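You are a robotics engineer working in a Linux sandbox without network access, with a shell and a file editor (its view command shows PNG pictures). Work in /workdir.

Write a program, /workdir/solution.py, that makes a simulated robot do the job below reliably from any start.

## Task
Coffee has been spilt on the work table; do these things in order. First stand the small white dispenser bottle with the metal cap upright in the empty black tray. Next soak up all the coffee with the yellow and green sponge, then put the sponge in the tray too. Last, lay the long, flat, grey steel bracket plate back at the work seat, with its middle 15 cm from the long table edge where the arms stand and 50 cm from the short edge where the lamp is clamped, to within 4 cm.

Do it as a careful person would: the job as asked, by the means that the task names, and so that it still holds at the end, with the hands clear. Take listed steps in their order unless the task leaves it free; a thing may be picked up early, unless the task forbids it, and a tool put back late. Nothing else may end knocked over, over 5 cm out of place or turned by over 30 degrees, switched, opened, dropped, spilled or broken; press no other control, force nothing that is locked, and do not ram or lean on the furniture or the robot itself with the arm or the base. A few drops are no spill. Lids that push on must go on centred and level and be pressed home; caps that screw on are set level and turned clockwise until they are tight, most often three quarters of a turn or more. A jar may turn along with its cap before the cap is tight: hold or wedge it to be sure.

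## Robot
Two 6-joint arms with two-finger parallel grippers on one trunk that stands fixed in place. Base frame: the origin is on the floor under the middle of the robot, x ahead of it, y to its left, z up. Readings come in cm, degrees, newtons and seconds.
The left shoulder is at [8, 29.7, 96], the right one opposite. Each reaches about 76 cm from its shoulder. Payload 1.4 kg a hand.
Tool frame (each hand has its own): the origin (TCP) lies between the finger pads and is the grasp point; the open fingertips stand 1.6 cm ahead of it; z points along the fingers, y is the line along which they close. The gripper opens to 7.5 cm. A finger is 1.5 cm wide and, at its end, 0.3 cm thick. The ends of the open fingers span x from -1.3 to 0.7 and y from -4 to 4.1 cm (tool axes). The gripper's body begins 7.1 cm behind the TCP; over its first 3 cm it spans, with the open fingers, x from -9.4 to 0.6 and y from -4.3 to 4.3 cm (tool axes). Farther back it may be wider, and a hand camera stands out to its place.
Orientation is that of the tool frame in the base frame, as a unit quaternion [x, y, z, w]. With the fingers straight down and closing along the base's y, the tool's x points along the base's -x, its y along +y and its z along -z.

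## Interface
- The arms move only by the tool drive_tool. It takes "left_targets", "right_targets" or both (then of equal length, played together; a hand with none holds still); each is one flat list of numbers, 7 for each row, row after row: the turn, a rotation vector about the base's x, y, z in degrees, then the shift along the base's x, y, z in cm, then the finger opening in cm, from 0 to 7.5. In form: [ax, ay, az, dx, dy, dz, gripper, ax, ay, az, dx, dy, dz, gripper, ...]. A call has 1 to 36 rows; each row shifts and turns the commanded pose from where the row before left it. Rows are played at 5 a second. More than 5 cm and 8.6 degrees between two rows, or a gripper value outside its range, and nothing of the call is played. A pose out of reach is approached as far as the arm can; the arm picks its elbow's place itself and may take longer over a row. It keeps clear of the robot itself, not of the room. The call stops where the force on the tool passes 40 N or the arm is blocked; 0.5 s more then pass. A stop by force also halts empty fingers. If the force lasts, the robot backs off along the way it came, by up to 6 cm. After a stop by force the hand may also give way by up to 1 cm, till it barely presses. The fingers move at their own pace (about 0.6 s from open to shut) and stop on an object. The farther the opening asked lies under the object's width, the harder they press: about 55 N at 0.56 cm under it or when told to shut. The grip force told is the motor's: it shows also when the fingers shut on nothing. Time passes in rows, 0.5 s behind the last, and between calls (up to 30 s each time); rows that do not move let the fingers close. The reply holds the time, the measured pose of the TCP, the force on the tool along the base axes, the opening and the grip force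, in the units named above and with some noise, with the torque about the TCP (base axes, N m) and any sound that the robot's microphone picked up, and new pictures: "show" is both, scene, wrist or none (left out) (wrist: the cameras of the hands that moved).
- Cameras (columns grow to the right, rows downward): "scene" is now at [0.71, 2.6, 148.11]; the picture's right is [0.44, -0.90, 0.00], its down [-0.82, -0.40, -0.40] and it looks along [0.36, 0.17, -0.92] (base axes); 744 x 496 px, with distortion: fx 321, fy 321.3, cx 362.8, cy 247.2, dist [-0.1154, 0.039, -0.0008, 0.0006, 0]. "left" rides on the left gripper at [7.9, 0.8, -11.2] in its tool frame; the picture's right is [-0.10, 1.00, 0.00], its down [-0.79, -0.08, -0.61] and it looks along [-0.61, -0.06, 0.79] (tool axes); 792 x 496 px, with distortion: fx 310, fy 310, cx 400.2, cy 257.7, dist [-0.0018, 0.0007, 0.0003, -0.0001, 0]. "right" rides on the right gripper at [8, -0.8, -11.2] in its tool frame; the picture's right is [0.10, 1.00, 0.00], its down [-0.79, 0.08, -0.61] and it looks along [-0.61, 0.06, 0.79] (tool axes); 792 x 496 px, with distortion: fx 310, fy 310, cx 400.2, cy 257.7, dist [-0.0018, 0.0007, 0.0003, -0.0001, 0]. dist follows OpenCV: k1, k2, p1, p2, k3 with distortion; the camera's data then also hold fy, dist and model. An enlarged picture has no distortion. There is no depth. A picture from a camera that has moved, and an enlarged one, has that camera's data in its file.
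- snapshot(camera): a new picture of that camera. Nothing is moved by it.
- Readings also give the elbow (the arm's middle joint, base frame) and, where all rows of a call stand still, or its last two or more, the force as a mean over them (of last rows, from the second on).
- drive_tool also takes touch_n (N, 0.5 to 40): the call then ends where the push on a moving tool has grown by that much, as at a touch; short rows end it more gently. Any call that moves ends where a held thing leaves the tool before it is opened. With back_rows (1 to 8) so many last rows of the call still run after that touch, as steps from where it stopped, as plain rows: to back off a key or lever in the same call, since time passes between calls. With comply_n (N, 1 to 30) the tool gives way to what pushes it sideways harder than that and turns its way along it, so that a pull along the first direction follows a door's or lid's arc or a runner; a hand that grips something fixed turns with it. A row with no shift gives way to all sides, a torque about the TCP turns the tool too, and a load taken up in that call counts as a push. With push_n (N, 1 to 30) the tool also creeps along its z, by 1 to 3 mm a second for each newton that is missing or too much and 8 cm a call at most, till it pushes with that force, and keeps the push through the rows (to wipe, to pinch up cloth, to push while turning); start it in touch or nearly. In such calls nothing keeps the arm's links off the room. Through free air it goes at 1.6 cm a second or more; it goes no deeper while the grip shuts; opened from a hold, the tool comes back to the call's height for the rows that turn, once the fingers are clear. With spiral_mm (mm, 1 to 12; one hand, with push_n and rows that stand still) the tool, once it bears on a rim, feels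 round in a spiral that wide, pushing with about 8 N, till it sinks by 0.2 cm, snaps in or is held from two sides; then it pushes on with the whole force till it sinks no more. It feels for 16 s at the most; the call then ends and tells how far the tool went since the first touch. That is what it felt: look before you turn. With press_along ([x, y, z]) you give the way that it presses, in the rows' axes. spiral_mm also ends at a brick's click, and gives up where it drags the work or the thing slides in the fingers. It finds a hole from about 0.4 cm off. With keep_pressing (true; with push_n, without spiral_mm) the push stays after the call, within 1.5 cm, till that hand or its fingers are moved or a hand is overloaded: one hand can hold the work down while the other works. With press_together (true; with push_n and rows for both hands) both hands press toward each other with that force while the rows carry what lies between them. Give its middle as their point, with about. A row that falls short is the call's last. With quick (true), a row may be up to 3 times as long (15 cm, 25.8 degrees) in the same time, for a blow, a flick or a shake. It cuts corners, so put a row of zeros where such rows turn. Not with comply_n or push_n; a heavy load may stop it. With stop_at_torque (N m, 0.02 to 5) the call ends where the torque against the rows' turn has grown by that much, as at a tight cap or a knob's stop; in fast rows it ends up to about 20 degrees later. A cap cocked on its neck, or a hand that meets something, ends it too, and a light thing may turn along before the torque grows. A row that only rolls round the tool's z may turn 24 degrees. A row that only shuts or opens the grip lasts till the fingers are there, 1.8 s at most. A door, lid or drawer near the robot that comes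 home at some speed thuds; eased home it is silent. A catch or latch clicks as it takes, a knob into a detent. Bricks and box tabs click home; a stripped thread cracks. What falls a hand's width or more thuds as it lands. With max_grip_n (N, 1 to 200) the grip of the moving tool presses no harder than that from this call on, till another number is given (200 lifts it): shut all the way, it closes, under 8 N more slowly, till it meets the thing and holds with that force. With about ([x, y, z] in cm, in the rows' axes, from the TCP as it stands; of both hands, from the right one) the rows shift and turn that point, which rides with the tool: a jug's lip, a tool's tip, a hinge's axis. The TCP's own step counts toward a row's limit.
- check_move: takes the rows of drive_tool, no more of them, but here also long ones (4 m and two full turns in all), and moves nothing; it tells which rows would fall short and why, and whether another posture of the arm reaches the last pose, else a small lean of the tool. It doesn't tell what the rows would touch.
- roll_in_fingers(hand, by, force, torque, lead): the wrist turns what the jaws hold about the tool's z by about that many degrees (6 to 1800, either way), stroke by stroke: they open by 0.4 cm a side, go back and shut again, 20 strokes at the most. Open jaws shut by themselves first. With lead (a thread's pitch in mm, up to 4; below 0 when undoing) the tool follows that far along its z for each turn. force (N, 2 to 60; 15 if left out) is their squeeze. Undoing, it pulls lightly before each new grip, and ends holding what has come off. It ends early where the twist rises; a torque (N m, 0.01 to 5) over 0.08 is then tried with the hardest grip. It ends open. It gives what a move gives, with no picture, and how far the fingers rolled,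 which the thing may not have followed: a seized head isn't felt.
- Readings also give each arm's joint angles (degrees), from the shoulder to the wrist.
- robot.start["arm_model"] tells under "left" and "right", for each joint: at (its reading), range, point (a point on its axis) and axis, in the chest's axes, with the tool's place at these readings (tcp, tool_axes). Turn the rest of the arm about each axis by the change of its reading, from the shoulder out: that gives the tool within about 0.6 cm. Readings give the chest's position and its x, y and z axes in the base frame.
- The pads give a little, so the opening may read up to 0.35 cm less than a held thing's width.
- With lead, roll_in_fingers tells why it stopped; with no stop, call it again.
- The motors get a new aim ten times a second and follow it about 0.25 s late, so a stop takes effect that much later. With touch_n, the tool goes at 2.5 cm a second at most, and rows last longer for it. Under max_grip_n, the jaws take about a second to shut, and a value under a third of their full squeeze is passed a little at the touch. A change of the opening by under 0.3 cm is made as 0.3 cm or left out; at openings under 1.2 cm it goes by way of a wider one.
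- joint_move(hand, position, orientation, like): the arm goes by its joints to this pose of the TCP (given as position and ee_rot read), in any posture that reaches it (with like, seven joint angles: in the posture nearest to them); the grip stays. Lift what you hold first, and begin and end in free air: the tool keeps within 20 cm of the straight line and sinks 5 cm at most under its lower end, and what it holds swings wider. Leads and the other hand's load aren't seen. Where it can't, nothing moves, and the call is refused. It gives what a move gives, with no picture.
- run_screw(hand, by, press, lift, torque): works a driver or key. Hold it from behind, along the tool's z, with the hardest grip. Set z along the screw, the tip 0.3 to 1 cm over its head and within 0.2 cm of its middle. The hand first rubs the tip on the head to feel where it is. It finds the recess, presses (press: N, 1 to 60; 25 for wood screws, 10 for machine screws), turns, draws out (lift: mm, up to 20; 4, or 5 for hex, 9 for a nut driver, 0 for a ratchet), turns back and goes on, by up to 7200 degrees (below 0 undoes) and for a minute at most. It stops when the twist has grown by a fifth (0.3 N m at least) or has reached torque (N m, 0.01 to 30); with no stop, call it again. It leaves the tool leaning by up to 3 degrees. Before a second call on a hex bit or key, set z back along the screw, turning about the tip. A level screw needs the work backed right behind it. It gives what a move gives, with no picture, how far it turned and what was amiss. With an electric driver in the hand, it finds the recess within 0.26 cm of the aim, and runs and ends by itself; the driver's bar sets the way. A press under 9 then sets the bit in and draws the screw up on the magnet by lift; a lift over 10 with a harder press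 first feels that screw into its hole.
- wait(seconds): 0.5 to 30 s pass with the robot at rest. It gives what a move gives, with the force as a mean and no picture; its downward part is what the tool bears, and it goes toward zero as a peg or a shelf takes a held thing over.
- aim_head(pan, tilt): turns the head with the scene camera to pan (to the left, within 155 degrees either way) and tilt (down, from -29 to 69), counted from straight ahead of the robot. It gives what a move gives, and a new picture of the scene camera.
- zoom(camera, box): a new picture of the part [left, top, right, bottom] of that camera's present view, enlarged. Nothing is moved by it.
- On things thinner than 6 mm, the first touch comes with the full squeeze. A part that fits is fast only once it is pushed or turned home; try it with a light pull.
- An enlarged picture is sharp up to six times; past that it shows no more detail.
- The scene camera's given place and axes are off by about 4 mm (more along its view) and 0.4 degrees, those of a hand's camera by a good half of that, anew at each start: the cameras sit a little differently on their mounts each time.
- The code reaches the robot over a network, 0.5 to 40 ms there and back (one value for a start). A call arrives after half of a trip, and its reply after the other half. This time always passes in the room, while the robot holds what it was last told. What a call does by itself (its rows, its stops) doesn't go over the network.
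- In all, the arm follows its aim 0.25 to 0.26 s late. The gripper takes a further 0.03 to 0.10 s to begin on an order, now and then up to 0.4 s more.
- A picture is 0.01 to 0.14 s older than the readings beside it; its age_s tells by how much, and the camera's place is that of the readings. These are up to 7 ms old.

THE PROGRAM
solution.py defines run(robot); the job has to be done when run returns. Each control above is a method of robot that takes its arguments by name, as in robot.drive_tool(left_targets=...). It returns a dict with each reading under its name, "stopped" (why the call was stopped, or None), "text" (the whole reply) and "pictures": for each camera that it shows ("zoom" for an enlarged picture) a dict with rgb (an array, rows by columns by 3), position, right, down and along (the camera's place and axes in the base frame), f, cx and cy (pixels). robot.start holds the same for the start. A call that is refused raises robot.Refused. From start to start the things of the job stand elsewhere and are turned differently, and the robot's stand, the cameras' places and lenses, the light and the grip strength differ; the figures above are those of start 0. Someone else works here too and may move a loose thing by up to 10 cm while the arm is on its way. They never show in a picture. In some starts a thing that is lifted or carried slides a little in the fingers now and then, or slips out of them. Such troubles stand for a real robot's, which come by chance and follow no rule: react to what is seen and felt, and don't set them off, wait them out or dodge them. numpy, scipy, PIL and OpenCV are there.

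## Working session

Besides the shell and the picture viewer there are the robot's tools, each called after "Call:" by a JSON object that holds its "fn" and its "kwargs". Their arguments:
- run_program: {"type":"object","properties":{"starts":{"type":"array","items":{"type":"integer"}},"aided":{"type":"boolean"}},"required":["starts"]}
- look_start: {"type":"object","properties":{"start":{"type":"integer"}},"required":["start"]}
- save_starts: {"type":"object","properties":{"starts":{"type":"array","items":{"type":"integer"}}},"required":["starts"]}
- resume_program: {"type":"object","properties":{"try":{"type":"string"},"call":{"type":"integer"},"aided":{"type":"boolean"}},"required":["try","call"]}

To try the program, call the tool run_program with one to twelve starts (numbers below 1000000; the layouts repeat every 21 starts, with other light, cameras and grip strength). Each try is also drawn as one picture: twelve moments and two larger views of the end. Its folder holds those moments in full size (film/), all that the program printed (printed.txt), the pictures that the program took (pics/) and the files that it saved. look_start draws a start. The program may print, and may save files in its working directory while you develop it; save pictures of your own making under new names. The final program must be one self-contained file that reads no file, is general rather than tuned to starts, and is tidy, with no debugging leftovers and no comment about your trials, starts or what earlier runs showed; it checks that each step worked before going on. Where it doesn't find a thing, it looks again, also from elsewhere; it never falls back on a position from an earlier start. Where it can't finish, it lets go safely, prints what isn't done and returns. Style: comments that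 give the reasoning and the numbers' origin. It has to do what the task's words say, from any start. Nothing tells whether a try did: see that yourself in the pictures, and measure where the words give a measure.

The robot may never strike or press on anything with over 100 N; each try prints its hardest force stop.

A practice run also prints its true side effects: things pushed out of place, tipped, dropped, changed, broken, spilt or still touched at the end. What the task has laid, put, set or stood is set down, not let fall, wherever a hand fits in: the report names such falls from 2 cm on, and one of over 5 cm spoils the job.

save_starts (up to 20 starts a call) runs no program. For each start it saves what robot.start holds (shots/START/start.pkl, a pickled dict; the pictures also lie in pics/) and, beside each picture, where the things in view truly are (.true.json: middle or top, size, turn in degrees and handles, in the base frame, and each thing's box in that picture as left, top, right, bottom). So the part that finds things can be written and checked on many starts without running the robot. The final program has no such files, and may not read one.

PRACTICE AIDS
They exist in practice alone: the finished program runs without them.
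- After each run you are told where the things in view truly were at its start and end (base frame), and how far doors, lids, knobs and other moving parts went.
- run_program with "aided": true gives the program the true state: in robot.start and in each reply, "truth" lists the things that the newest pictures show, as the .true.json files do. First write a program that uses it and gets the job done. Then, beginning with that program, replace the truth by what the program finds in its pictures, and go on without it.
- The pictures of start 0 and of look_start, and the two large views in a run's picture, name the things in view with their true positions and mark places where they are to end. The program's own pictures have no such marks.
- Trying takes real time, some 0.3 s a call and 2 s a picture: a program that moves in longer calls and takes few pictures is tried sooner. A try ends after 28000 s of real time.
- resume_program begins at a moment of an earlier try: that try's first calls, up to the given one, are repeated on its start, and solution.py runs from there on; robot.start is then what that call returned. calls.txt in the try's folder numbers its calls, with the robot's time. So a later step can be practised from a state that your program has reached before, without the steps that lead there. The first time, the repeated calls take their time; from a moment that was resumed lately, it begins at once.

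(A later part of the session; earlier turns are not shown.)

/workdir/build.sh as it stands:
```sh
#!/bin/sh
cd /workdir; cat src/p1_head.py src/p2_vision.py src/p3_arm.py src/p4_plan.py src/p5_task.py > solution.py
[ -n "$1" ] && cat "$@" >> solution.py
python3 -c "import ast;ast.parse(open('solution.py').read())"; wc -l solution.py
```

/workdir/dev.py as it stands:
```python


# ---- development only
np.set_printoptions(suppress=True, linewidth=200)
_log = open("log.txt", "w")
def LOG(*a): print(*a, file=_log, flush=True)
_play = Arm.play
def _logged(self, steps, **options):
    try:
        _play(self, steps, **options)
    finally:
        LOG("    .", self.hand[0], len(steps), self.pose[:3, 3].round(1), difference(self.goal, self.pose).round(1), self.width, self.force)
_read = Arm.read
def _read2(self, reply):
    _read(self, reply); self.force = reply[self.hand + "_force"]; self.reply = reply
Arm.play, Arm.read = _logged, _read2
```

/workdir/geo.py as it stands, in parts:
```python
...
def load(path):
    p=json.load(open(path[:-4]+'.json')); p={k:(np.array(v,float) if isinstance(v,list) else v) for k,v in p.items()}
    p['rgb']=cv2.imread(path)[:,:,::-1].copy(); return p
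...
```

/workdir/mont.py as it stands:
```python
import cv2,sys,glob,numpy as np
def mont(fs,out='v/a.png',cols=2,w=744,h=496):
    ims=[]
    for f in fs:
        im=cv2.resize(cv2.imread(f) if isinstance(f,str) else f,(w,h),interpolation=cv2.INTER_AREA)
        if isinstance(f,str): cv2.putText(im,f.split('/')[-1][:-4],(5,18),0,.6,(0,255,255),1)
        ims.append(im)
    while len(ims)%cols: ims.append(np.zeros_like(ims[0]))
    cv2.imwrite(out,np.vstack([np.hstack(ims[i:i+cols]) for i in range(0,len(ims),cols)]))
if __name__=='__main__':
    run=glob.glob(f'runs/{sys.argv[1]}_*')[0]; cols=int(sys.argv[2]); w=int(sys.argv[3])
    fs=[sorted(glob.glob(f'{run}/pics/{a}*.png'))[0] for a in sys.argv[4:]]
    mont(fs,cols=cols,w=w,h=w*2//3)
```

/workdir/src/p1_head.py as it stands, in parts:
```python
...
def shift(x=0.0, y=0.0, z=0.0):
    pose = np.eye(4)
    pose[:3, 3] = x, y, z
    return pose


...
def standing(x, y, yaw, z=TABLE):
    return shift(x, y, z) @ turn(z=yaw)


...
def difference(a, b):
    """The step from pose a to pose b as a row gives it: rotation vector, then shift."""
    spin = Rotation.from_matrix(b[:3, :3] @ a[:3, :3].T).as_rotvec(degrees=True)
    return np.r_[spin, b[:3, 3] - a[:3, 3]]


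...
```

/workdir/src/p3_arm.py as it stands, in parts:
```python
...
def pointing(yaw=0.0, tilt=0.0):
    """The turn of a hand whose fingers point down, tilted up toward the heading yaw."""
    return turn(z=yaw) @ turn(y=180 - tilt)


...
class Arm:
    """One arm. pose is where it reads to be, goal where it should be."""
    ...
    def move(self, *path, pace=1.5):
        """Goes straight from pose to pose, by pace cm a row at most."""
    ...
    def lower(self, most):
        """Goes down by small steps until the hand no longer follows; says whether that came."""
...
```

Call:
{"fn": "run_program", "kwargs": {"starts": [18,4,3], "aided": true}}

```text
start 18: the program crashed; ended at 416 s after 263 calls; force stops 0; side effects: sponge tipped; picture: runs/011_start18/film.png
truly, at the start (base frame, cm): alcohol dispenser middle [39.0, -1.0, 79.6], turned 175.0 degrees; parts tray top [51.7, 15.1, 75.4], turned -168.0 degrees; sponge middle [49.4, 36.7, 76.6]; steel bracket middle [25.4, 1.0, 75.1], turned -132.0 degrees; stained table front top [30.0, 17.0, 75.0], turned -90.0 degrees; pliers middle [34.9, 47.8, 75.8], turned -178.0 degrees; keyboard flat lead middle [36.7, 59.6, 77.7], turned to -0.1 degrees (shut -25.0, open 150.0); lamp switch middle [47.5, -23.6, 78.2], turned to 12.0 degrees (shut -12.0, open 12.0); keyboard flat lead end middle [42.0, 61.4, 78.3], turned to -0.0 degrees (shut -25.0, open 150.0); small screwdriver middle [61.1, 60.5, 76.7], turned 84.0 degrees; black parts tray middle [51.7, 15.1, 76.1], turned -168.0 degrees; tweezers arm middle [57.1, 65.4, 76.1], turned to -0.0 degrees (shut 0.0, open 3.0); big flat screwdriver middle [36.3, 76.0, 77.0], turned 65.0 degrees; steel tweezers middle [57.0, 64.9, 75.6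], turned -94.0 degrees; steel pry tool middle [50.4, 70.6, 75.4], turned -92.0 degrees; laptop top case middle [37.1, 74.0, 75.6], turned -90.0 degrees
truly, at the end (base frame, cm): alcohol dispenser middle [57.2, 18.7, 80.0], turned -166.0 degrees; parts tray top [51.7, 15.1, 75.4], turned -168.0 degrees; sponge middle [49.9, 38.7, 78.3]; steel bracket middle [25.4, 1.0, 75.1], turned -132.0 degrees; stained table front top [30.0, 17.0, 75.0], turned -90.0 degrees; pliers middle [34.9, 47.8, 75.8], turned -178.0 degrees; black parts tray middle [51.7, 15.1, 76.1], turned -168.0 degrees; insulating tape middle [70.0, 31.2, 75.9], turned -90.0 degrees; keyboard flat lead middle [36.7, 59.6, 77.7], turned to -0.1 degrees (shut -25.0, open 150.0); keyboard flat lead end middle [42.0, 61.4, 78.3], turned to -0.0 degrees (shut -25.0, open 150.0); small screwdriver middle [61.1, 60.5, 76.7], turned 84.0 degrees; torch middle [72.0, 19.2, 77.2], turned -90.0 degrees; tweezers arm middle [57.1, 65.4, 76.1], turned to -0.0 degrees (shut 0.0, open 3.0); steel tweezers middle [57.0, 64.9, 75.6], turned -94.0 degrees; magnifying glass middle [69.9, 63.0, 75.9], turned -86.0 degrees; steel pry tool middle [50.4, 70.6, 75.4], turned -92.0 degrees
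truly, parts that move: keyboard flat lead turns from -25 (shut) to 150 (open) degrees: -0.1 at the start, -0.1 to -0.1 on the way, -0.1 at the end; lamp switch turns from -12 (shut) to 12 (open) degrees: 12 at the start, 12 to 12 on the way, 12 at the end; keyboard flat lead end turns from -25 (shut) to 150 (open) degrees: -0 at the start, -0 to -0 on the way, -0 at the end; tweezers arm turns from 0 (shut) to 3 (open) degrees: -0 at the start, -0 to -0 on the way, -0 at the end; kitchen scale tare button slides from 0 (shut) to 2 (open) mm: -0 at the start, -0 to -0 on the way, -0 at the end
Beginning the step again: the sponge is no longer where it was
Beginning the step again: the sponge is no longer where it was
Beginning the step again: the sponge is no longer where it was
Beginning the step again: the sponge is no longer where it was
Beginning the step again: the sponge is no longer where it was
Beginning the step again: the sponge is no longer where it was
Beginning the step again: the sponge is no longer where it was
Beginning the step again: the sponge is no longer where it was
Traceback (most recent call last):
  File "solution.py", line 1208, in run
    job.repeat(job.wipe)
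    ~~~~~~~~~~^^^^^^^^^^
  File "solution.py", line 1200, in repeat
    raise Failed("too many tries")
<run_path>.Failed: too many tries

start 4: the program crashed; ended at 302 s after 238 calls; force stops 0; side effects: none; picture: runs/011_start4/film.png
truly, at the start (base frame, cm): alcohol dispenser middle [54.6, -15.0, 79.6], turned -48.0 degrees; parts tray top [52.8, 4.5, 75.4], turned 85.0 degrees; sponge middle [41.6, 28.2, 76.6]; steel bracket middle [33.8, -9.2, 75.1], turned 15.0 degrees; stained table front top [35.0, 12.0, 75.0], turned -90.0 degrees; black parts tray middle [52.8, 4.5, 76.1], turned 85.0 degrees; pliers middle [39.9, 42.8, 75.8], turned -178.0 degrees; lamp switch middle [52.5, -28.6, 78.2], turned to 12.0 degrees (shut -12.0, open 12.0); keyboard flat lead middle [41.7, 54.6, 77.7], turned to -0.1 degrees (shut -25.0, open 150.0); insulating tape middle [71.7, 17.0, 75.9], turned -90.0 degrees; keyboard flat lead end middle [47.0, 56.4, 78.3], turned to -0.0 degrees (shut -25.0, open 150.0)
truly, at the end (base frame, cm): alcohol dispenser middle [52.6, -1.5, 80.0], turned -4.0 degrees; parts tray top [52.8, 4.5, 75.4], turned 85.0 degrees; sponge middle [37.1, 21.0, 76.6]; steel bracket middle [33.8, -9.2, 75.1], turned 15.0 degrees; stained table front top [35.0, 12.0, 75.0], turned -90.0 degrees; pliers middle [39.9, 42.8, 75.8], turned -178.0 degrees; black parts tray middle [52.8, 4.5, 76.1], turned 85.0 degrees; keyboard flat lead middle [41.7, 54.6, 77.7], turned to -0.1 degrees (shut -25.0, open 150.0); insulating tape middle [71.7, 17.0, 75.9], turned -90.0 degrees; keyboard flat lead end middle [47.0, 56.4, 78.3], turned to -0.0 degrees (shut -25.0, open 150.0); lamp switch middle [52.5, -28.6, 78.2], turned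 to 12.0 degrees (shut -12.0, open 12.0); torch middle [73.7, 5.0, 77.2], turned -90.0 degrees; small screwdriver middle [66.1, 55.5, 76.7], turned 84.0 degrees
truly, parts that move: lamp switch turns from -12 (shut) to 12 (open) degrees: 12 at the start, 12 to 12 on the way, 12 at the end; keyboard flat lead turns from -25 (shut) to 150 (open) degrees: -0.1 at the start, -0.1 to -0.1 on the way, -0.1 at the end; keyboard flat lead end turns from -25 (shut) to 150 (open) degrees: -0 at the start, -0 to -0 on the way, -0 at the end; tweezers arm turns from 0 (shut) to 3 (open) degrees: -0 at the start, -0 to -0 on the way, -0 at the end
Beginning the step again: stopped in row 4 (left hand): the held thing left the tool; the commanded pose is now the measured one
Beginning the step again: the sponge is no longer where it was
Beginning the step again: the sponge is no longer where it was
Beginning the step again: the sponge is no longer where it was
Beginning the step again: the sponge is no longer where it was
Beginning the step again: the sponge is no longer where it was
Beginning the step again: the sponge is no longer where it was
Beginning the step again: the sponge is no longer where it was
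Traceback (most recent call last):
  File "solution.py", line 1208, in run
    job.repeat(job.wipe)
    ~~~~~~~~~~^^^^^^^^^^
  File "solution.py", line 1200, in repeat
    raise Failed("too many tries")
<run_path>.Failed: too many tries

start 3: the program crashed; ended at 215 s after 166 calls; force stops 0; side effects: sponge is still touched; picture: runs/011_start3/film.png
truly, at the start (base frame, cm): alcohol dispenser middle [36.6, -26.4, 79.6], turned -77.0 degrees; parts tray top [50.0, 2.2, 75.4], turned -90.0 degrees; sponge middle [44.0, 28.2, 76.6]; steel bracket middle [29.9, -7.2, 75.1], turned 62.0 degrees; stained table front top [25.0, 17.0, 75.0], turned -90.0 degrees; lamp switch middle [42.5, -23.6, 78.2], turned to 12.0 degrees (shut -12.0, open 12.0); black parts tray middle [50.0, 2.2, 76.1], turned -90.0 degrees; torch middle [67.0, 3.2, 77.2], turned -90.0 degrees; pliers middle [29.9, 47.8, 75.8], turned -178.0 degrees; mobile phone middle [67.0, -21.8, 75.4], turned 0.0 degrees; insulating tape middle [65.0, 15.2, 75.9], turned -90.0 degrees
truly, at the end (base frame, cm): alcohol dispenser middle [50.7, -3.9, 80.0], turned -96.0 degrees; parts tray top [50.0, 2.2, 75.4], turned -90.0 degrees; sponge middle [28.7, 10.6, 80.2]; steel bracket middle [29.9, -7.2, 75.1], turned 62.0 degrees; stained table front top [25.0, 17.0, 75.0], turned -90.0 degrees; black parts tray middle [50.0, 2.2, 76.1], turned -90.0 degrees; lamp switch middle [42.5, -23.6, 78.2], turned to 12.0 degrees (shut -12.0, open 12.0); insulating tape middle [65.0, 15.2, 75.9], turned -90.0 degrees; pliers middle [29.9, 47.8, 75.8], turned -178.0 degrees; torch middle [67.0, 3.2, 77.2], turned -90.0 degrees
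truly, parts that move: lamp switch turns from -12 (shut) to 12 (open) degrees: 12 at the start, 12 to 12 on the way, 12 at the end; tweezers arm turns from 0 (shut) to 3 (open) degrees: -0 at the start, -0 to -0 on the way, -0 at the end; keyboard flat lead end turns from -25 (shut) to 150 (open) degrees: -0 at the start, -0 to -0 on the way, -0 at the end; keyboard flat lead turns from -25 (shut) to 150 (open) degrees: -0.1 at the start, -0.1 to -0.1 on the way, -0.1 at the end
Beginning the step again: the left hand did not get to its goal
Beginning the step again: stopped in row 16 (left hand): the held thing left the tool; the commanded pose is now the measured one
Beginning the step again: the left hand did not get to its goal
Traceback (most recent call last):
  File "solution.py", line 1194, in repeat
    if step(*arguments):
       ~~~~^^^^^^^^^^^^
  File "solution.py", line 1177, in wipe
    self.sweep(give)
    ~~~~~~~~~~^^^^^^
  File "solution.py", line 1142, in sweep
    arm.move(*(shift(z=-PRESS) @ pose for pose in leg), pace=0.8)
    ~~~~~~~~^^^^^^^^^^^^^^^^^^^^^^^^^^^^^^^^^^^^^^^^^^^^^^^^^^^^^
  File "solution.py", line 675, in move
    raise Upset("the %s hand did not get to its goal" % self.hand)
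<run_path>.Upset: the left hand did not get to its goal

During handling of the above exception, another exception occurred:

Traceback (most recent call last):
  File "solution.py", line 1208, in run
    job.repeat(job.wipe)
    ~~~~~~~~~~^^^^^^^^^^
  File "solution.py", line 1199, in repeat
    self.recover()
    ~~~~~~~~~~~~^^
  File "solution.py", line 1120, in recover
    self.set_down(self.carry(self.table.stops(self.held, self.arm.pose)))
                  ~~~~~~~~~~^^^^^^^^^^^^^^^^^^^^^^^^^^^^^^^^^^^^^^^^^^^^
  File "solution.py", line 1083, in carry
    self.travel(arm, shift(z=LIFT) @ place @ self.grip)
    ~~~~~~~~~~~^^^^^^^^^^^^^^^^^^^^^^^^^^^^^^^^^^^^^^^^
  File "solution.py", line 932, in travel
    arm.glide(*way)
    ~~~~~~~~~^^^^^^
  File "solution.py", line 682, in glide
    self.move(pose, pace=1.2)
    ~~~~~~~~~^^^^^^^^^^^^^^^^
  File "solution.py", line 675, in move
    raise Upset("the %s hand did not get to its goal" % self.hand)
<run_path>.Upset: the left hand did not get to its goal
```

```bash
cd /workdir; for s in 18 4; do echo == $s; sed -n '/take sponge/,$p' runs/011_start$s/log.txt | grep -v 'scene' | head -42 | cut -c1-120; done; echo == 3;  sed -n '/take sponge/,$p' runs/011_start3/log.txt | grep -v 'scene' | sed -n '20,60p' | cut -c1-120
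```

```text
== 18
take sponge left 20
    . l 11 [47.2 37.9 86.8] [ 0.6 -1.4  0.4  0.3  0.1  0.9] 7.48 [-7.5, -1.4, 0.2]
  fit sponge left 0.95
  sight [ 0.1 -0.9 -1.5  0.3  0.7 -0. ]
    . l 4 [48.2 38.  84. ] [ 0.6 -1.2  0.5  0.3 -0.   1. ] 7.48 [-2.1, -0.8, 1.6]
    . l 2 [48.1 37.9 83. ] [ 0.1 -0.4 -0.3  0.2 -0.1 -0. ] 7.48 [-3.9, -1.1, 1.2]
    . l 2 [47.9 38.  82.9] [ 0.1  0.2 -0.1 -0.  -0.  -0.1] 7.48 [-4.7, -0.2, 0.4]
  fit sponge left 0.96
  sight [ 0.1 -0.3  0.3 -0.1  0.1  0. ]
    . l 3 [48.8 37.8 80.3] [-0.1  0.2 -0.6  0.   0.1  0.1] 7.48 [-3.5, -0.5, 1.2]
    . l 2 [48.7 37.7 80. ] [-0.2 -0.   0.1 -0.   0.  -0.2] 7.48 [0.9, 1.6, 0.7]
    . l 2 [48.7 37.7 80. ] [-0.2 -0.   0.1 -0.   0.  -0.2] 7.48 [0.2, 0.5, 0.6]
    . l 2 [48.6 37.5 80. ] [-0.   0.5  0.  -0.2 -0.1 -0.2] 7.48 [-3.2, 0.1, -1.4]
    . l 2 [48.7 37.6 80.2] [ 0.2  0.2 -0.  -0.  -0.  -0. ] 7.48 [1.3, 0.5, -0.2]
  fit sponge left 0.96
  sight [ 0.2 -0.2 -0.2 -0.  -0.2  0.1]
    . l 3 [49.6 36.7 78.4] [-0.2  0.  -0.2 -0.1 -0.2  0.9] 7.48 [-1.1, 0.3, 2.2]
    . l 2 [49.9 36.9 77.2] [-0.1 -0.5  0.   0.3 -0.  -0.3] 7.48 [-2.2, 0.3, 1.6]
    . l 2 [49.8 36.9 77.2] [-0.1 -0.2  0.   0.2  0.  -0.3] 7.48 [0.6, 0.1, -0.6]
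    . l 2 [49.6 37.  77.1] [ 0.6  0.2  0.1 -0.1  0.1 -0.4] 7.48 [2.9, 1.1, -0.7]
    . l 2 [49.  36.9 77.1] [ 0.1  1.4  0.2 -0.6  0.  -0.4] 7.48 [3.7, 1.2, -3.1]
    . l 2 [49.4 36.9 77.3] [ 0.1  0.5 -0.1 -0.2  0.  -0.2] 7.48 [2.3, 0.8, -2.2]
    . l 2 [49.8 37.  77.6] [-0.  -0.4 -0.1  0.2  0.1  0.1] 7.48 [0.8, 0.1, -2.6]
  fit sponge left 0.07
  sight False
UPSET the sponge is no longer where it was
    . l 4 [49.5 37.5 80.8] [ 0.2 -0.9  0.1  0.6 -0.   0.4] 7.48 [3.6, -0.9, -1.0]
    . l 11 [35.3 60.5 96. ] [ 1.7 -0.9 -0.5  0.6 -0.2  1. ] 7.48 [-5.9, -7.2, -2.0]
found tray [52.1 15.  74.5] 12
found bottle [57.3 18.4 75.4] 13
found sponge [50.8 39.  75. ] 159
found bracket [25.9  0.7 74.9] -40
take sponge left 20
    . l 10 [48.4 40.3 87. ] [ 0.2 -1.2  0.5  0.4  0.2  1.1] 7.48 [-3.7, -0.5, 0.8]
  fit sponge left 0.95
  sight [ 0.2 -1.  -1.4  0.3  0.8  0. ]
    . l 4 [49.9 40.7 84.6] [ 0.7 -2.3  0.4  0.8  0.2  1.6] 7.48 [-0.9, 0.1, 2.2]
    . l 2 [49.3 40.5 83. ] [-0.1 -0.1 -0.2  0.2 -0.  -0.1] 7.48 [2.0, 1.4, 1.7]
  fit sponge left 0.96
  sight [ 0.2 -0.4  0.  -0.1  0.  -0. ]
    . l 3 [50.  40.3 80. ] [-0.2  0.1 -0.3  0.   0.1 -0.2] 7.48 [2.7, 0.7, 1.1]
    . l 2 [49.9 40.1 80. ] [-0.3  0.3 -0.5 -0.  -0.1 -0.3] 7.48 [-0.7, 0.9, -0.4]
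== 4
take sponge left 20
    . l 12 [38.5 27.9 86.4] [-0.  -0.5 -0.5  0.4  0.   0.5] 7.5 [0.3, 0.0, 3.1]
  fit sponge left 0.97
  sight [-1.2  1.6  1.1  0.4 -0.4 -0.7]
    . l 4 [39.2 27.9 82.5] [ 0.5  0.3 -0.6 -0.5  0.1  0.1] 7.5 [-5.9, -0.2, 0.6]
    . l 2 [39.7 27.7 82.4] [-0.2  0.1  0.3 -0.1 -0.1 -0. ] 7.5 [-3.8, 0.3, -0.1]
  fit sponge left 0.97
  sight [-0.  -0.2  0.2  0.1  0.2  0.1]
    . l 3 [40.9 27.9 79.6] [-0.3  0.1  0.6  0.1 -0.2 -0. ] 7.5 [-3.1, -0.1, 1.6]
    . l 2 [41.  28.  79.7] [-0.2 -0.1  0.2  0.2 -0.1 -0. ] 7.5 [-1.5, 0.3, 0.6]
    . l 2 [41.  28.2 79.6] [-0.1 -0.2  0.2  0.2  0.1 -0. ] 7.5 [2.4, -0.2, 0.2]
    . l 2 [40.8 28.1 79.6] [-0.1  0.   0.1  0.   0.  -0.1] 7.5 [2.0, 0.7, 0.0]
  fit sponge left 0.94
  sight [-0.   0.3 -0.1  0.1 -0.   0.1]
    . l 3 [41.4 28.3 76.9] [-0.   0.2 -0.1 -0.4  0.1 -0. ] 7.5 [-3.6, -0.9, 2.6]
    . l 2 [42.  28.3 77. ] [ 0.  -0.5 -0.1  0.2  0.1  0.1] 7.5 [-3.2, -0.5, 1.7]
    . l 2 [42.  28.1 77. ] [-0.1 -0.4 -0.4  0.2 -0.   0.1] 7.5 [-0.2, 0.6, 0.5]
    . l 2 [42.  28.1 77. ] [-0.1 -0.2  0.1  0.2 -0.1  0. ] 7.5 [1.0, -0.1, 0.1]
  fit sponge left 0.72
  sight [-1.5  6.5 -0.6 -0.4 -0.2 -0.3]
  at [-1.32  6.76 -0.64 -0.29 -0.05 -0.39]
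    . l 3 [42.  28.1 77. ] [ 0.1 -0.4  0.   0.2 -0.1  0. ] 4.03 [0.1, -1.1, 2.1]
  hold 4.03 8.2
    . l 7 [41.5 28.  80.4] [ 0.1  1.5 -0.1 -0.4 -0.1 -0.8] 4.03 [0.8, 0.1, -4.1]
    . l 2 [42.  28.  81.3] [ 0.1  0.   0.2  0.  -0.1  0.1] 4.03 [2.0, 1.1, -2.0]
  hold 4.03 7.1
lanes 18 1.0 0
    . l 1 [42.  28.1 81.3] [0.1 0.  0.4 0.1 0.  0.1] 4.03 [1.0, -0.7, -2.5]
    . l 3 [40.9 25.6 81.5] [-0.1 -0.2  0.2  0.2  0.1  0.3] 4.03 [3.8, -0.1, -1.1]
    . l 3 [39.5 23.  81.3] [ 0.  -0.3  0.1  0.1  0.1  0.1] 4.03 [3.5, -0.1, -0.7]
    . l 3 [38.3 20.5 81.1] [ 0.1 -0.3  0.3  0.3  0.2 -0.1] 4.03 [4.0, 0.2, -0.5]
    . l 3 [37.2 17.9 81.1] [-0.2 -0.7 -0.   0.5  0.2 -0.1] 4.03 [2.1, 0.0, -1.4]
    . l 3 [35.7 15.2 81.2] [-0.3 -0.9 -0.   0.4  0.1 -0. ] 4.03 [3.0, -0.9, -1.3]
    . l 3 [35.3 12.7 81.6] [-0.4 -1.2  0.1  0.3  0.1  0.4] 4.03 [-2.8, 3.1, -2.1]
    . l 3 [34.7 10.  81.2] [-0.5 -1.1  0.4  0.1  0.1  0.1] 4.03 [-4.8, 3.7, 1.3]
    . l 3 [34.4  7.6 81.2] [-0.6 -1.2  0.2  0.3  0.3  0.1] 4.03 [-4.1, 4.1, 0.8]
    . l 4 [34.6  7.2 78.8] [-0.7 -1.4  0.3  0.5 -0.1  0.3] 4.03 [-0.7, 2.6, 3.2]
    . l 2 [34.   7.5 78.2] [ 0.4 -0.1  0.  -0.1  0.2 -0.2] 4.03 [-2.4, 3.2, 0.8]
    . l 2 [34.   7.4 78.3] [ 0.4  0.1 -0.1 -0.1  0.1 -0.1] 4.03 [-0.9, 1.4, 0.1]
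    . l 4 [34.2  7.2 76.9] [ 0.2  0.  -0.   0.1 -0.1  0.8] 4.05 [-2.7, 1.7, 7.2]
    . l 56 [39.1  8.  76.7] [ 1.7 -1.4  0.5  0.6  0.7  0.7] 4.03 [-3.3, 4.8, 4.2]
  swept [ 1.7 -1.4  0.5  0.6  0.7 -0.2]
== 3
    . l 3 [44.2 28.2 77.2] [ 0.  0.  0.  0.  0. -0.] 3.94 [-0.3, 0.4, 0.5]
  hold 3.94 8.1
    . l 6 [43.7 28.2 80.6] [ 0.1  1.   0.  -0.4 -0.  -0.7] 3.94 [4.4, 0.2, -2.5]
    . l 2 [44.2 28.3 81.5] [-0.1 -0.   0.1  0.1  0.   0.1] 3.94 [4.2, -0.8, -2.5]
  hold 3.94 7.7
lanes 18 1.0 0
    . l 3 [41.9 26.2 81.7] [-0.1 -0.3  0.6  0.3  0.   0.4] 3.94 [5.8, 0.2, -1.2]
    . l 3 [39.4 24.3 81.4] [-0.1 -0.2  0.6  0.3  0.2  0. ] 3.94 [2.4, 1.4, -2.9]
    . l 3 [37.  22.2 81.5] [-0.2 -0.6  0.1  0.4  0.   0.1] 3.94 [3.9, 0.1, -2.0]
    . l 3 [34.3 20.2 81.4] [-0.1 -0.3  0.2  0.3  0.1  0. ] 3.94 [2.8, 0.0, -1.7]
    . l 3 [31.8 18.1 81.3] [-0.3 -0.6  0.1  0.3  0.1 -0.1] 3.94 [-0.4, 1.0, -0.7]
    . l 3 [29.2 16.  81.5] [-0.3 -0.5 -0.1  0.3 -0.   0.1] 3.94 [3.4, -1.0, -1.3]
    . l 3 [26.8 14.  81.4] [-0.4 -0.4  0.   0.4 -0.   0. ] 3.94 [2.2, -1.2, -1.5]
    . l 3 [24.2 12.  81.4] [-0.4 -0.4  0.1  0.4  0.   0.1] 3.94 [-1.4, 0.2, -1.3]
    . l 4 [24.5 11.8 79. ] [-0.9 -1.   0.2  0.7 -0.2  0.4] 3.94 [-0.7, -0.4, 2.2]
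    . l 2 [23.9 12.1 78.7] [-0.2 -0.2 -0.1  0.1  0.1  0. ] 3.94 [1.2, 0.0, 1.0]
    . l 4 [23.7 12.1 77. ] [ 0.1  0.  -0.1 -0.1  0.1  0.7] 3.94 [-0.4, 1.1, 4.8]
    . l 56 [23.4 18.9 76.9] [ 7.2 -0.2 -0.6 -5.8  6.9  0.7] 3.88 [0.2, 9.8, 10.1]
UPSET the left hand did not get to its goal
    . l 3 [23.4 18.9 76.9] [0. 0. 0. 0. 0. 0.] 3.88 [-0.1, 9.2, 9.0]
carry sponge [26.6 20.8 75. ] 0
    . l 3 [24.9 17.2 78.5] [-6.2  0.8  0.7 -0.2 -2.7 -0.7] 3.94 [-3.3, 1.6, -1.3]
    . l 3 [26.5 18.  81.2] [-6.3  1.2  0.9 -0.2 -2.7 -0.1] 3.94 [-0.9, -1.5, -2.5]
  hold 3.94 7.7
    . l 4 [27.1 17.8 79.8] [-6.8  0.2  0.8  0.3 -3.   0.6] 3.94 [0.6, -0.3, 1.4]
    . l 2 [26.9 20.6 79. ] [-0.5 -0.2 -0.3  0.1 -0.2 -0.2] 3.94 [-3.9, 1.0, 1.9]
    . l 3 [26.7 20.6 77.2] [-0.4  0.1 -0.2 -0.1 -0.1  0. ] 3.94 [-0.4, -1.0, 4.6]
    . l 1 [26.7 20.6 76.9] [-0.4  0.3 -0.2 -0.1 -0.1  0.1] 3.94 [-1.1, 0.7, 5.4]
    . l 1 [26.7 20.6 76.7] [-0.4  0.4 -0.2 -0.1 -0.1  0.3] 3.94 [-1.8, 0.6, 9.0]
    . l 1 [26.7 20.6 76.7] [-0.4  0.4 -0.2 -0.1 -0.1  0.7] 3.94 [-0.6, 0.7, 8.4]
  lowered True 74.53
    . l 3 [26.7 21.2 76.7] [ 0.5  0.3 -0.3 -0.1  0.4  0.8] 7.45 [-1.6, 3.0, 10.6]
    . l 10 [25.5 21.2 85.8] [ 0.1  0.7 -0.2 -0.2  0.2  0.1] 7.45 [-4.1, 3.2, -0.9]
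    . l 14 [34.5 60.3 95.3] [-0.3  0.1 -0.7 -0.1 -0.4  0.3] 7.45 [-4.2, -6.6, -2.0]
found tray [50.1  2.2 74.2] 90
found bottle [50.3 -3.8 75.1] -6
found sponge [26.2 18.9 74.6] -1
found bracket [29.6 -7.1 74.6] 153
take sponge left 0
    . l 15 [26.  19.3 86.5] [ 0.4  0.8 -0.5 -0.2  0.5  0.2] 7.45 [-1.9, 3.6, -0.5]
  fit sponge left 0.96
```

```bash
cd /workdir; python3 - <<'E'
import glob,json,cv2
from mont import mont
def wz(run):
    return [f for f in sorted(glob.glob(run+'/pics/*_zoom.png')) if json.load(open(f[:-4]+'.json'))['position'][2]<120]
a=wz('runs/011_start18'); b=wz('runs/011_start4'); print(len(a),len(b))
mont(a[6:10]+b[8:10]+b[12:14]+[b[-1]],cols=3,w=500,h=333)
E
sed -n '/take sponge/,$p' runs/011_start4/log.txt | grep -v 'scene' | sed -n '43,75p' | cut -c1-120
```

```text
52 31
  hold 4.03 8.3
    . l 56 [34.6  8.3 76.7] [ 2.3 -1.2  0.3  0.5  1.   0.6] 4.03 [-2.3, 6.0, 5.0]
  swept [ 2.3 -1.2  0.3  0.5  1.  -0.3]
  hold 4.03 8.3
    . l 8 [33.9  7.7 80.4] [ 1.3  0.9 -0.1 -0.2  0.5 -0.8] 4.03 [0.4, -0.3, -2.2]
    . l 2 [34.1  7.2 81.3] [-0.2  0.4 -0.1 -0.1 -0.   0.1] 4.03 [0.5, -1.2, -2.7]
carry sponge [48.7 27.7 75. ] 0
    . l 1 [34.1  7.2 81.3] [-0.2  0.4 -0.1 -0.1 -0.   0.1] 4.03 [1.9, -0.3, -1.2]
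    . l 3 [34.5 10.2 81.4] [-0.4  0.2  0.1 -0.1 -0.5  0.2] 4.03 [2.7, -3.1, -0.6]
    . l 3 [35.  13.6 81.4] [-0.6  0.2  0.2 -0.1 -0.4  0.2] 4.03 [3.0, -3.1, -0.9]
    . l 3 [35.6 17.  81.2] [-0.7  0.4  0.2 -0.1 -0.5  0.1] 4.03 [2.4, -2.6, -0.9]
    . l 3 [36.2 20.5 81. ] [-0.8  0.2  0.2 -0.1 -0.4 -0.2] 4.03 [6.1, -2.3, -1.9]
    . l 3 [38.9 21.8 81.5] [-1.  -0.6  0.1  0.  -0.5  0.4] 4.03 [-5.4, 0.6, -0.3]
    . l 3 [41.5 23.2 81.4] [-1.  -0.7  0.1  0.1 -0.5  0.2] 4.03 [-4.3, 1.5, -0.8]
    . l 3 [44.1 24.4 81.2] [-1.  -0.7  0.1  0.  -0.6 -0. ] 4.03 [-5.9, -0.3, -1.1]
    . l 3 [46.8 25.9 81.1] [-1.  -0.7  0.1  0.1 -0.5 -0.1] 4.03 [-5.6, -0.8, -0.5]
    . l 3 [49.4 27.2 81.2] [-1.  -0.7  0.1  0.1 -0.5  0. ] 4.03 [-5.7, 0.0, 0.3]
  hold 4.03 7.6
brown 0 [0.02 0.08 0.32 0.34] False
lanes 18 1.0 0
    . l 1 [49.4 27.2 81.2] [-1.  -0.8  0.1  0.1 -0.5  0. ] 4.03 [-3.7, -1.1, 0.7]
    . l 3 [46.7 26.1 80.6] [-1.3  0.5 -0.4 -0.  -0.3 -0.6] 4.03 [4.9, 0.1, -1.9]
    . l 3 [44.  24.6 81.1] [-1.2  0.5 -0.2 -0.1 -0.4 -0.1] 4.03 [3.6, -0.6, -1.2]
    . l 3 [41.5 23.3 81.1] [-1.3  0.6 -0.3  0.  -0.4 -0.1] 4.03 [4.1, -0.1, -1.2]
    . l 3 [38.9 21.9 81.4] [-1.2  0.5 -0.4  0.1 -0.4  0.2] 4.03 [5.0, 0.6, -1.0]
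    . l 3 [36.3 20.3 81.3] [-1.1  0.6 -0.3  0.  -0.6  0.1] 4.03 [3.9, -0.2, -1.3]
    . l 3 [35.6 17.  81.2] [-1.3 -0.1 -0.3 -0.1 -0.5  0.1] 4.03 [-1.8, 2.1, 1.0]
    . l 3 [35.3 13.5 81.4] [-1.4 -0.5 -0.3  0.1 -0.6  0.2] 4.03 [-3.4, 2.5, -0.5]
    . l 3 [34.7 10.  81.4] [-1.4 -0.5 -0.4  0.1 -0.6  0.2] 4.03 [-3.0, 3.6, -0.6]
    . l 3 [34.2  6.9 81.2] [-1.4 -0.3 -0.3  0.1 -0.4  0.1] 4.03 [-1.6, 3.2, -1.4]
    . l 4 [34.4  6.8 78.7] [-1.4 -0.2 -0.2  0.3 -0.5  0.2] 4.03 [-2.0, 1.9, 1.3]
    . l 2 [34.2  7.1 78.6] [-0.3 -0.3  0.1  0.1 -0.1  0.1] 4.03 [-0.2, 0.4, 1.6]
    . l 4 [34.2  6.9 76.8] [-0.4 -0.5  0.1  0.1 -0.3  0.8] 4.05 [-1.5, 1.8, 5.3]
```

View /workdir/v/a.png

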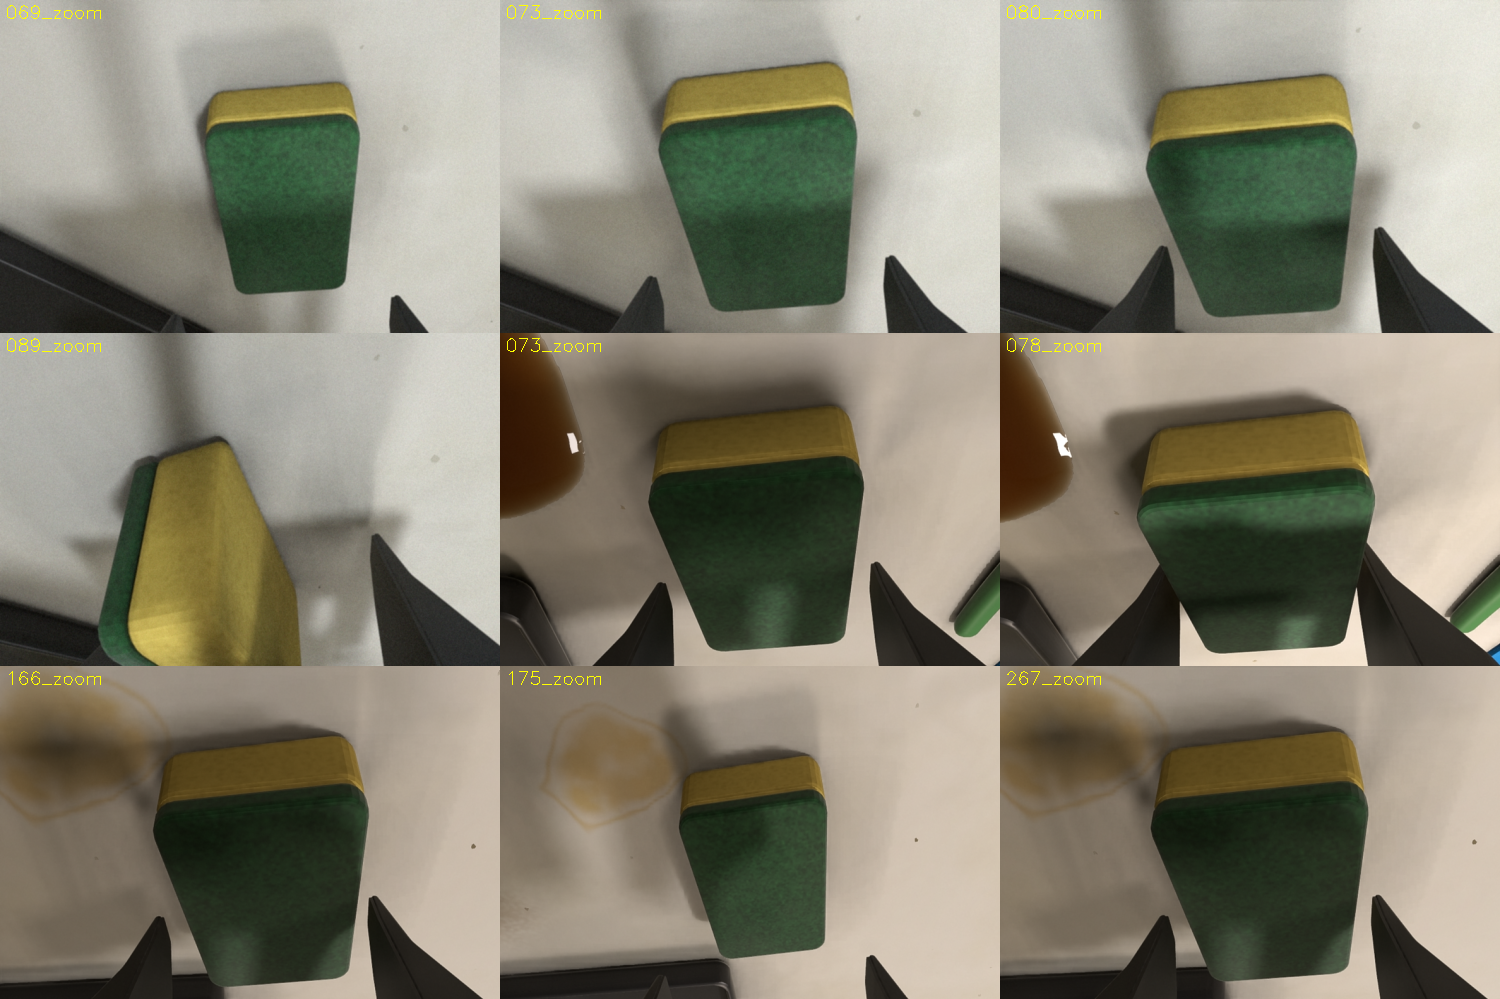

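```bash
cd /workdir; cat > x2.py <<'E'
def run(robot):
    import pickle
    out=[]
    A=Arm(robot,"left")
    def chk(P):
        r=robot.check_move(left_targets=[*map(float,difference(A.pose,P)),4.0]); return r
    A.move(standing(34,25,0,84)@pointing(0,0),pace=3)
    for p in ((23.4,18.9,0,0),(23.4,21,0,0),(23.4,24,0,0),(22,30,0,0),(19,10,0,0)):
        r=chk(shift(p[0],p[1],76.5)@pointing(p[2],p[3])); LOG(p,{k:v for k,v in r.items() if k!='text'} if p[1]==21 else '',r['text'][:400])
    for yaw,tilt in ((0,0),(-45,0),(-90,0),(45,0),(90,0),(0,20),(0,40),(-60,30),(60,30)):
        for y in (5,18,24,30,38):
            for z in (76.5,81):
                lo,hi=12,36; why=''
                for _ in range(5):
                    x=(lo+hi)/2; r=chk(shift(x,y,z)@pointing(yaw,tilt))
                    if 'short' in r['text'] and 'no row' not in r['text'].lower(): lo=x; why=r['text']
                    else: hi=x
                out.append((yaw,tilt,y,z,lo,hi,why))
    pickle.dump(out,open('self.pkl','wb'))
E
./build.sh dev.py x2.py; grep -n -B3 -A6 UPSET runs/011_start4/log.txt | sed -n '1,12p' | cut -c1-140; grep -A8 -m1 'take sponge' runs/011_start4/log.txt >/dev/null; grep 'fit sponge left' runs/011_start4/log.txt | awk '{printf $4" "}'
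```

```text
1245 solution.py
153-    . l 2 [34.2  7.1 78.6] [-0.3 -0.3  0.1  0.1 -0.1  0.1] 4.03 [-0.2, 0.4, 1.6]
154-    . l 4 [34.2  6.9 76.8] [-0.4 -0.5  0.1  0.1 -0.3  0.8] 4.05 [-1.5, 1.8, 5.3]
155-    . l 56 [36.3 21.2 76.9] [0. 0. 0. 0. 0. 0.] 4.03 [0.0, 1.1, 1.5]
156:UPSET stopped in row 4 (left hand): the held thing left the tool; the commanded pose is now the measured one
157-    . l 3 [36.3 21.1 76.9] [-0.2  0.  -0.   0.  -0.  -0. ] 4.03 [-0.5, 1.4, 3.0]
158-carry sponge [36.7 21.7 75. ] 0
159-    . l 2 [37.  20.9 78.5] [-1.3 -0.2  0.6  0.2 -0.6 -0.6] 4.03 [1.0, -1.5, -0.7]
160-    . l 3 [37.7 21.2 81.1] [-1.1 -0.5  0.5  0.3 -0.5 -0.1] 4.03 [3.4, -1.6, -2.1]
161-  hold 4.03 7.4
162-    . l 4 [37.9 21.2 79.5] [-1.4 -1.2  0.4  0.6 -0.6  0.5] 4.03 [-0.1, -0.6, 1.9]
--
190-    . l 2 [36.4 21.1 79.6] [-0.3  0.2  0.3 -0.   0.  -0. ] 7.46 [-2.0, 0.3, 1.0]
0.97 0.97 0.94 0.72 0.87 0.71 0.68 0.86 0.74 0.66 0.86 0.74 0.67 0.86 0.75 0.66 0.86 0.75 0.68 0.89 0.74 0.69 0.87 0.75 0.69 
```

Call:
{"fn": "run_program", "kwargs": {"starts": [3], "aided": true}}

```text
start 3: the program ran to its end; ended at 7 s after 456 calls; force stops 0; side effects: none; picture: runs/012_start3/film.png
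truly, at the start (base frame, cm): alcohol dispenser middle [36.6, -26.4, 79.6], turned -77.0 degrees; parts tray top [50.0, 2.2, 75.4], turned -90.0 degrees; sponge middle [44.0, 28.2, 76.6]; steel bracket middle [29.9, -7.2, 75.1], turned 62.0 degrees; stained table front top [25.0, 17.0, 75.0], turned -90.0 degrees; lamp switch middle [42.5, -23.6, 78.2], turned to 12.0 degrees (shut -12.0, open 12.0); black parts tray middle [50.0, 2.2, 76.1], turned -90.0 degrees; torch middle [67.0, 3.2, 77.2], turned -90.0 degrees; pliers middle [29.9, 47.8, 75.8], turned -178.0 degrees; mobile phone middle [67.0, -21.8, 75.4], turned 0.0 degrees; insulating tape middle [65.0, 15.2, 75.9], turned -90.0 degrees
truly, at the end (base frame, cm): alcohol dispenser middle [36.6, -26.4, 79.6], turned -77.0 degrees; parts tray top [50.0, 2.2, 75.4], turned -90.0 degrees; sponge middle [44.0, 28.2, 76.6]; steel bracket middle [29.9, -7.2, 75.1], turned 62.0 degrees; stained table front top [25.0, 17.0, 75.0], turned -90.0 degrees; lamp switch middle [42.5, -23.6, 78.2], turned to 12.0 degrees (shut -12.0, open 12.0); pliers middle [29.9, 47.8, 75.8], turned -178.0 degrees; black parts tray middle [50.0, 2.2, 76.1], turned -90.0 degrees; insulating tape middle [65.0, 15.2, 75.9], turned -90.0 degrees; torch middle [67.0, 3.2, 77.2], turned -90.0 degrees; small screwdriver middle [56.1, 60.5, 76.7], turned 84.0 degrees; mobile phone middle [67.0, -21.8, 75.4], turned 0.0 degrees
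truly, parts that move: lamp switch turns from -12 (shut) to 12 (open) degrees: 12 at the start, 12 to 12 on the way, 12 at the end; keyboard flat lead turns from -25 (shut) to 150 (open) degrees: -0.1 at the start, -0.1 to -0.1 on the way, -0.1 at the end; keyboard flat lead end turns from -25 (shut) to 150 (open) degrees: -0 at the start, -0 to -0 on the way, -0 at the end
```

```bash
cd /workdir; cut -c1-700 runs/012_start3/log.txt
```

```text
    . l 7 [34.1 24.8 84.3] [ 0.3 -0.2  0.3  0.1 -0.2  0.3] 7.51 [1.6, -1.3, 1.8]
(23.4, 18.9, 0, 0)  every row is in reach
(23.4, 21, 0, 0) {'stopped': None, 'every row is in reach': '', 'truth': [{'name': 'alcohol dispenser', 'centre': [36.6, -26.4, 79.6], 'size': [5.6, 5.6, 9.2], 'yaw': -77.0, 'tilt': 0, 'foot_top_z': [75.0, 84.2]}, {'name': 'parts tray', 'top': [50.0, 2.2, 75.4], 'size': [22.4, 15.4], 'yaw': -90.0}, {'name': 'sponge', 'centre': [44.0, 28.2, 76.6], 'corners': [[49.4, 28.1, 75.3], [46.2, 33.1, 75.3], [38.6, 28.3, 77.9], [41.8, 23.3, 75.3]], 'top_z': 78.2}, {'name': 'steel bracket', 'centre': [29.9, -7.2, 75.1], 'size': [4.0, 15.4, 0.3], 'yaw': 62.0, 'tilt': 0, 'foot_top_z': [75.0, 75.3]}, {'name': 'stained table front', 'top': [25.0, 17.0, 75.0], 'size': [28.0, 18.0], 'yaw': -90.0}, {'name': 'l
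(23.4, 24, 0, 0)  every row is in reach
(22, 30, 0, 0)  every row is in reach
(19, 10, 0, 0)  every row is in reach
```

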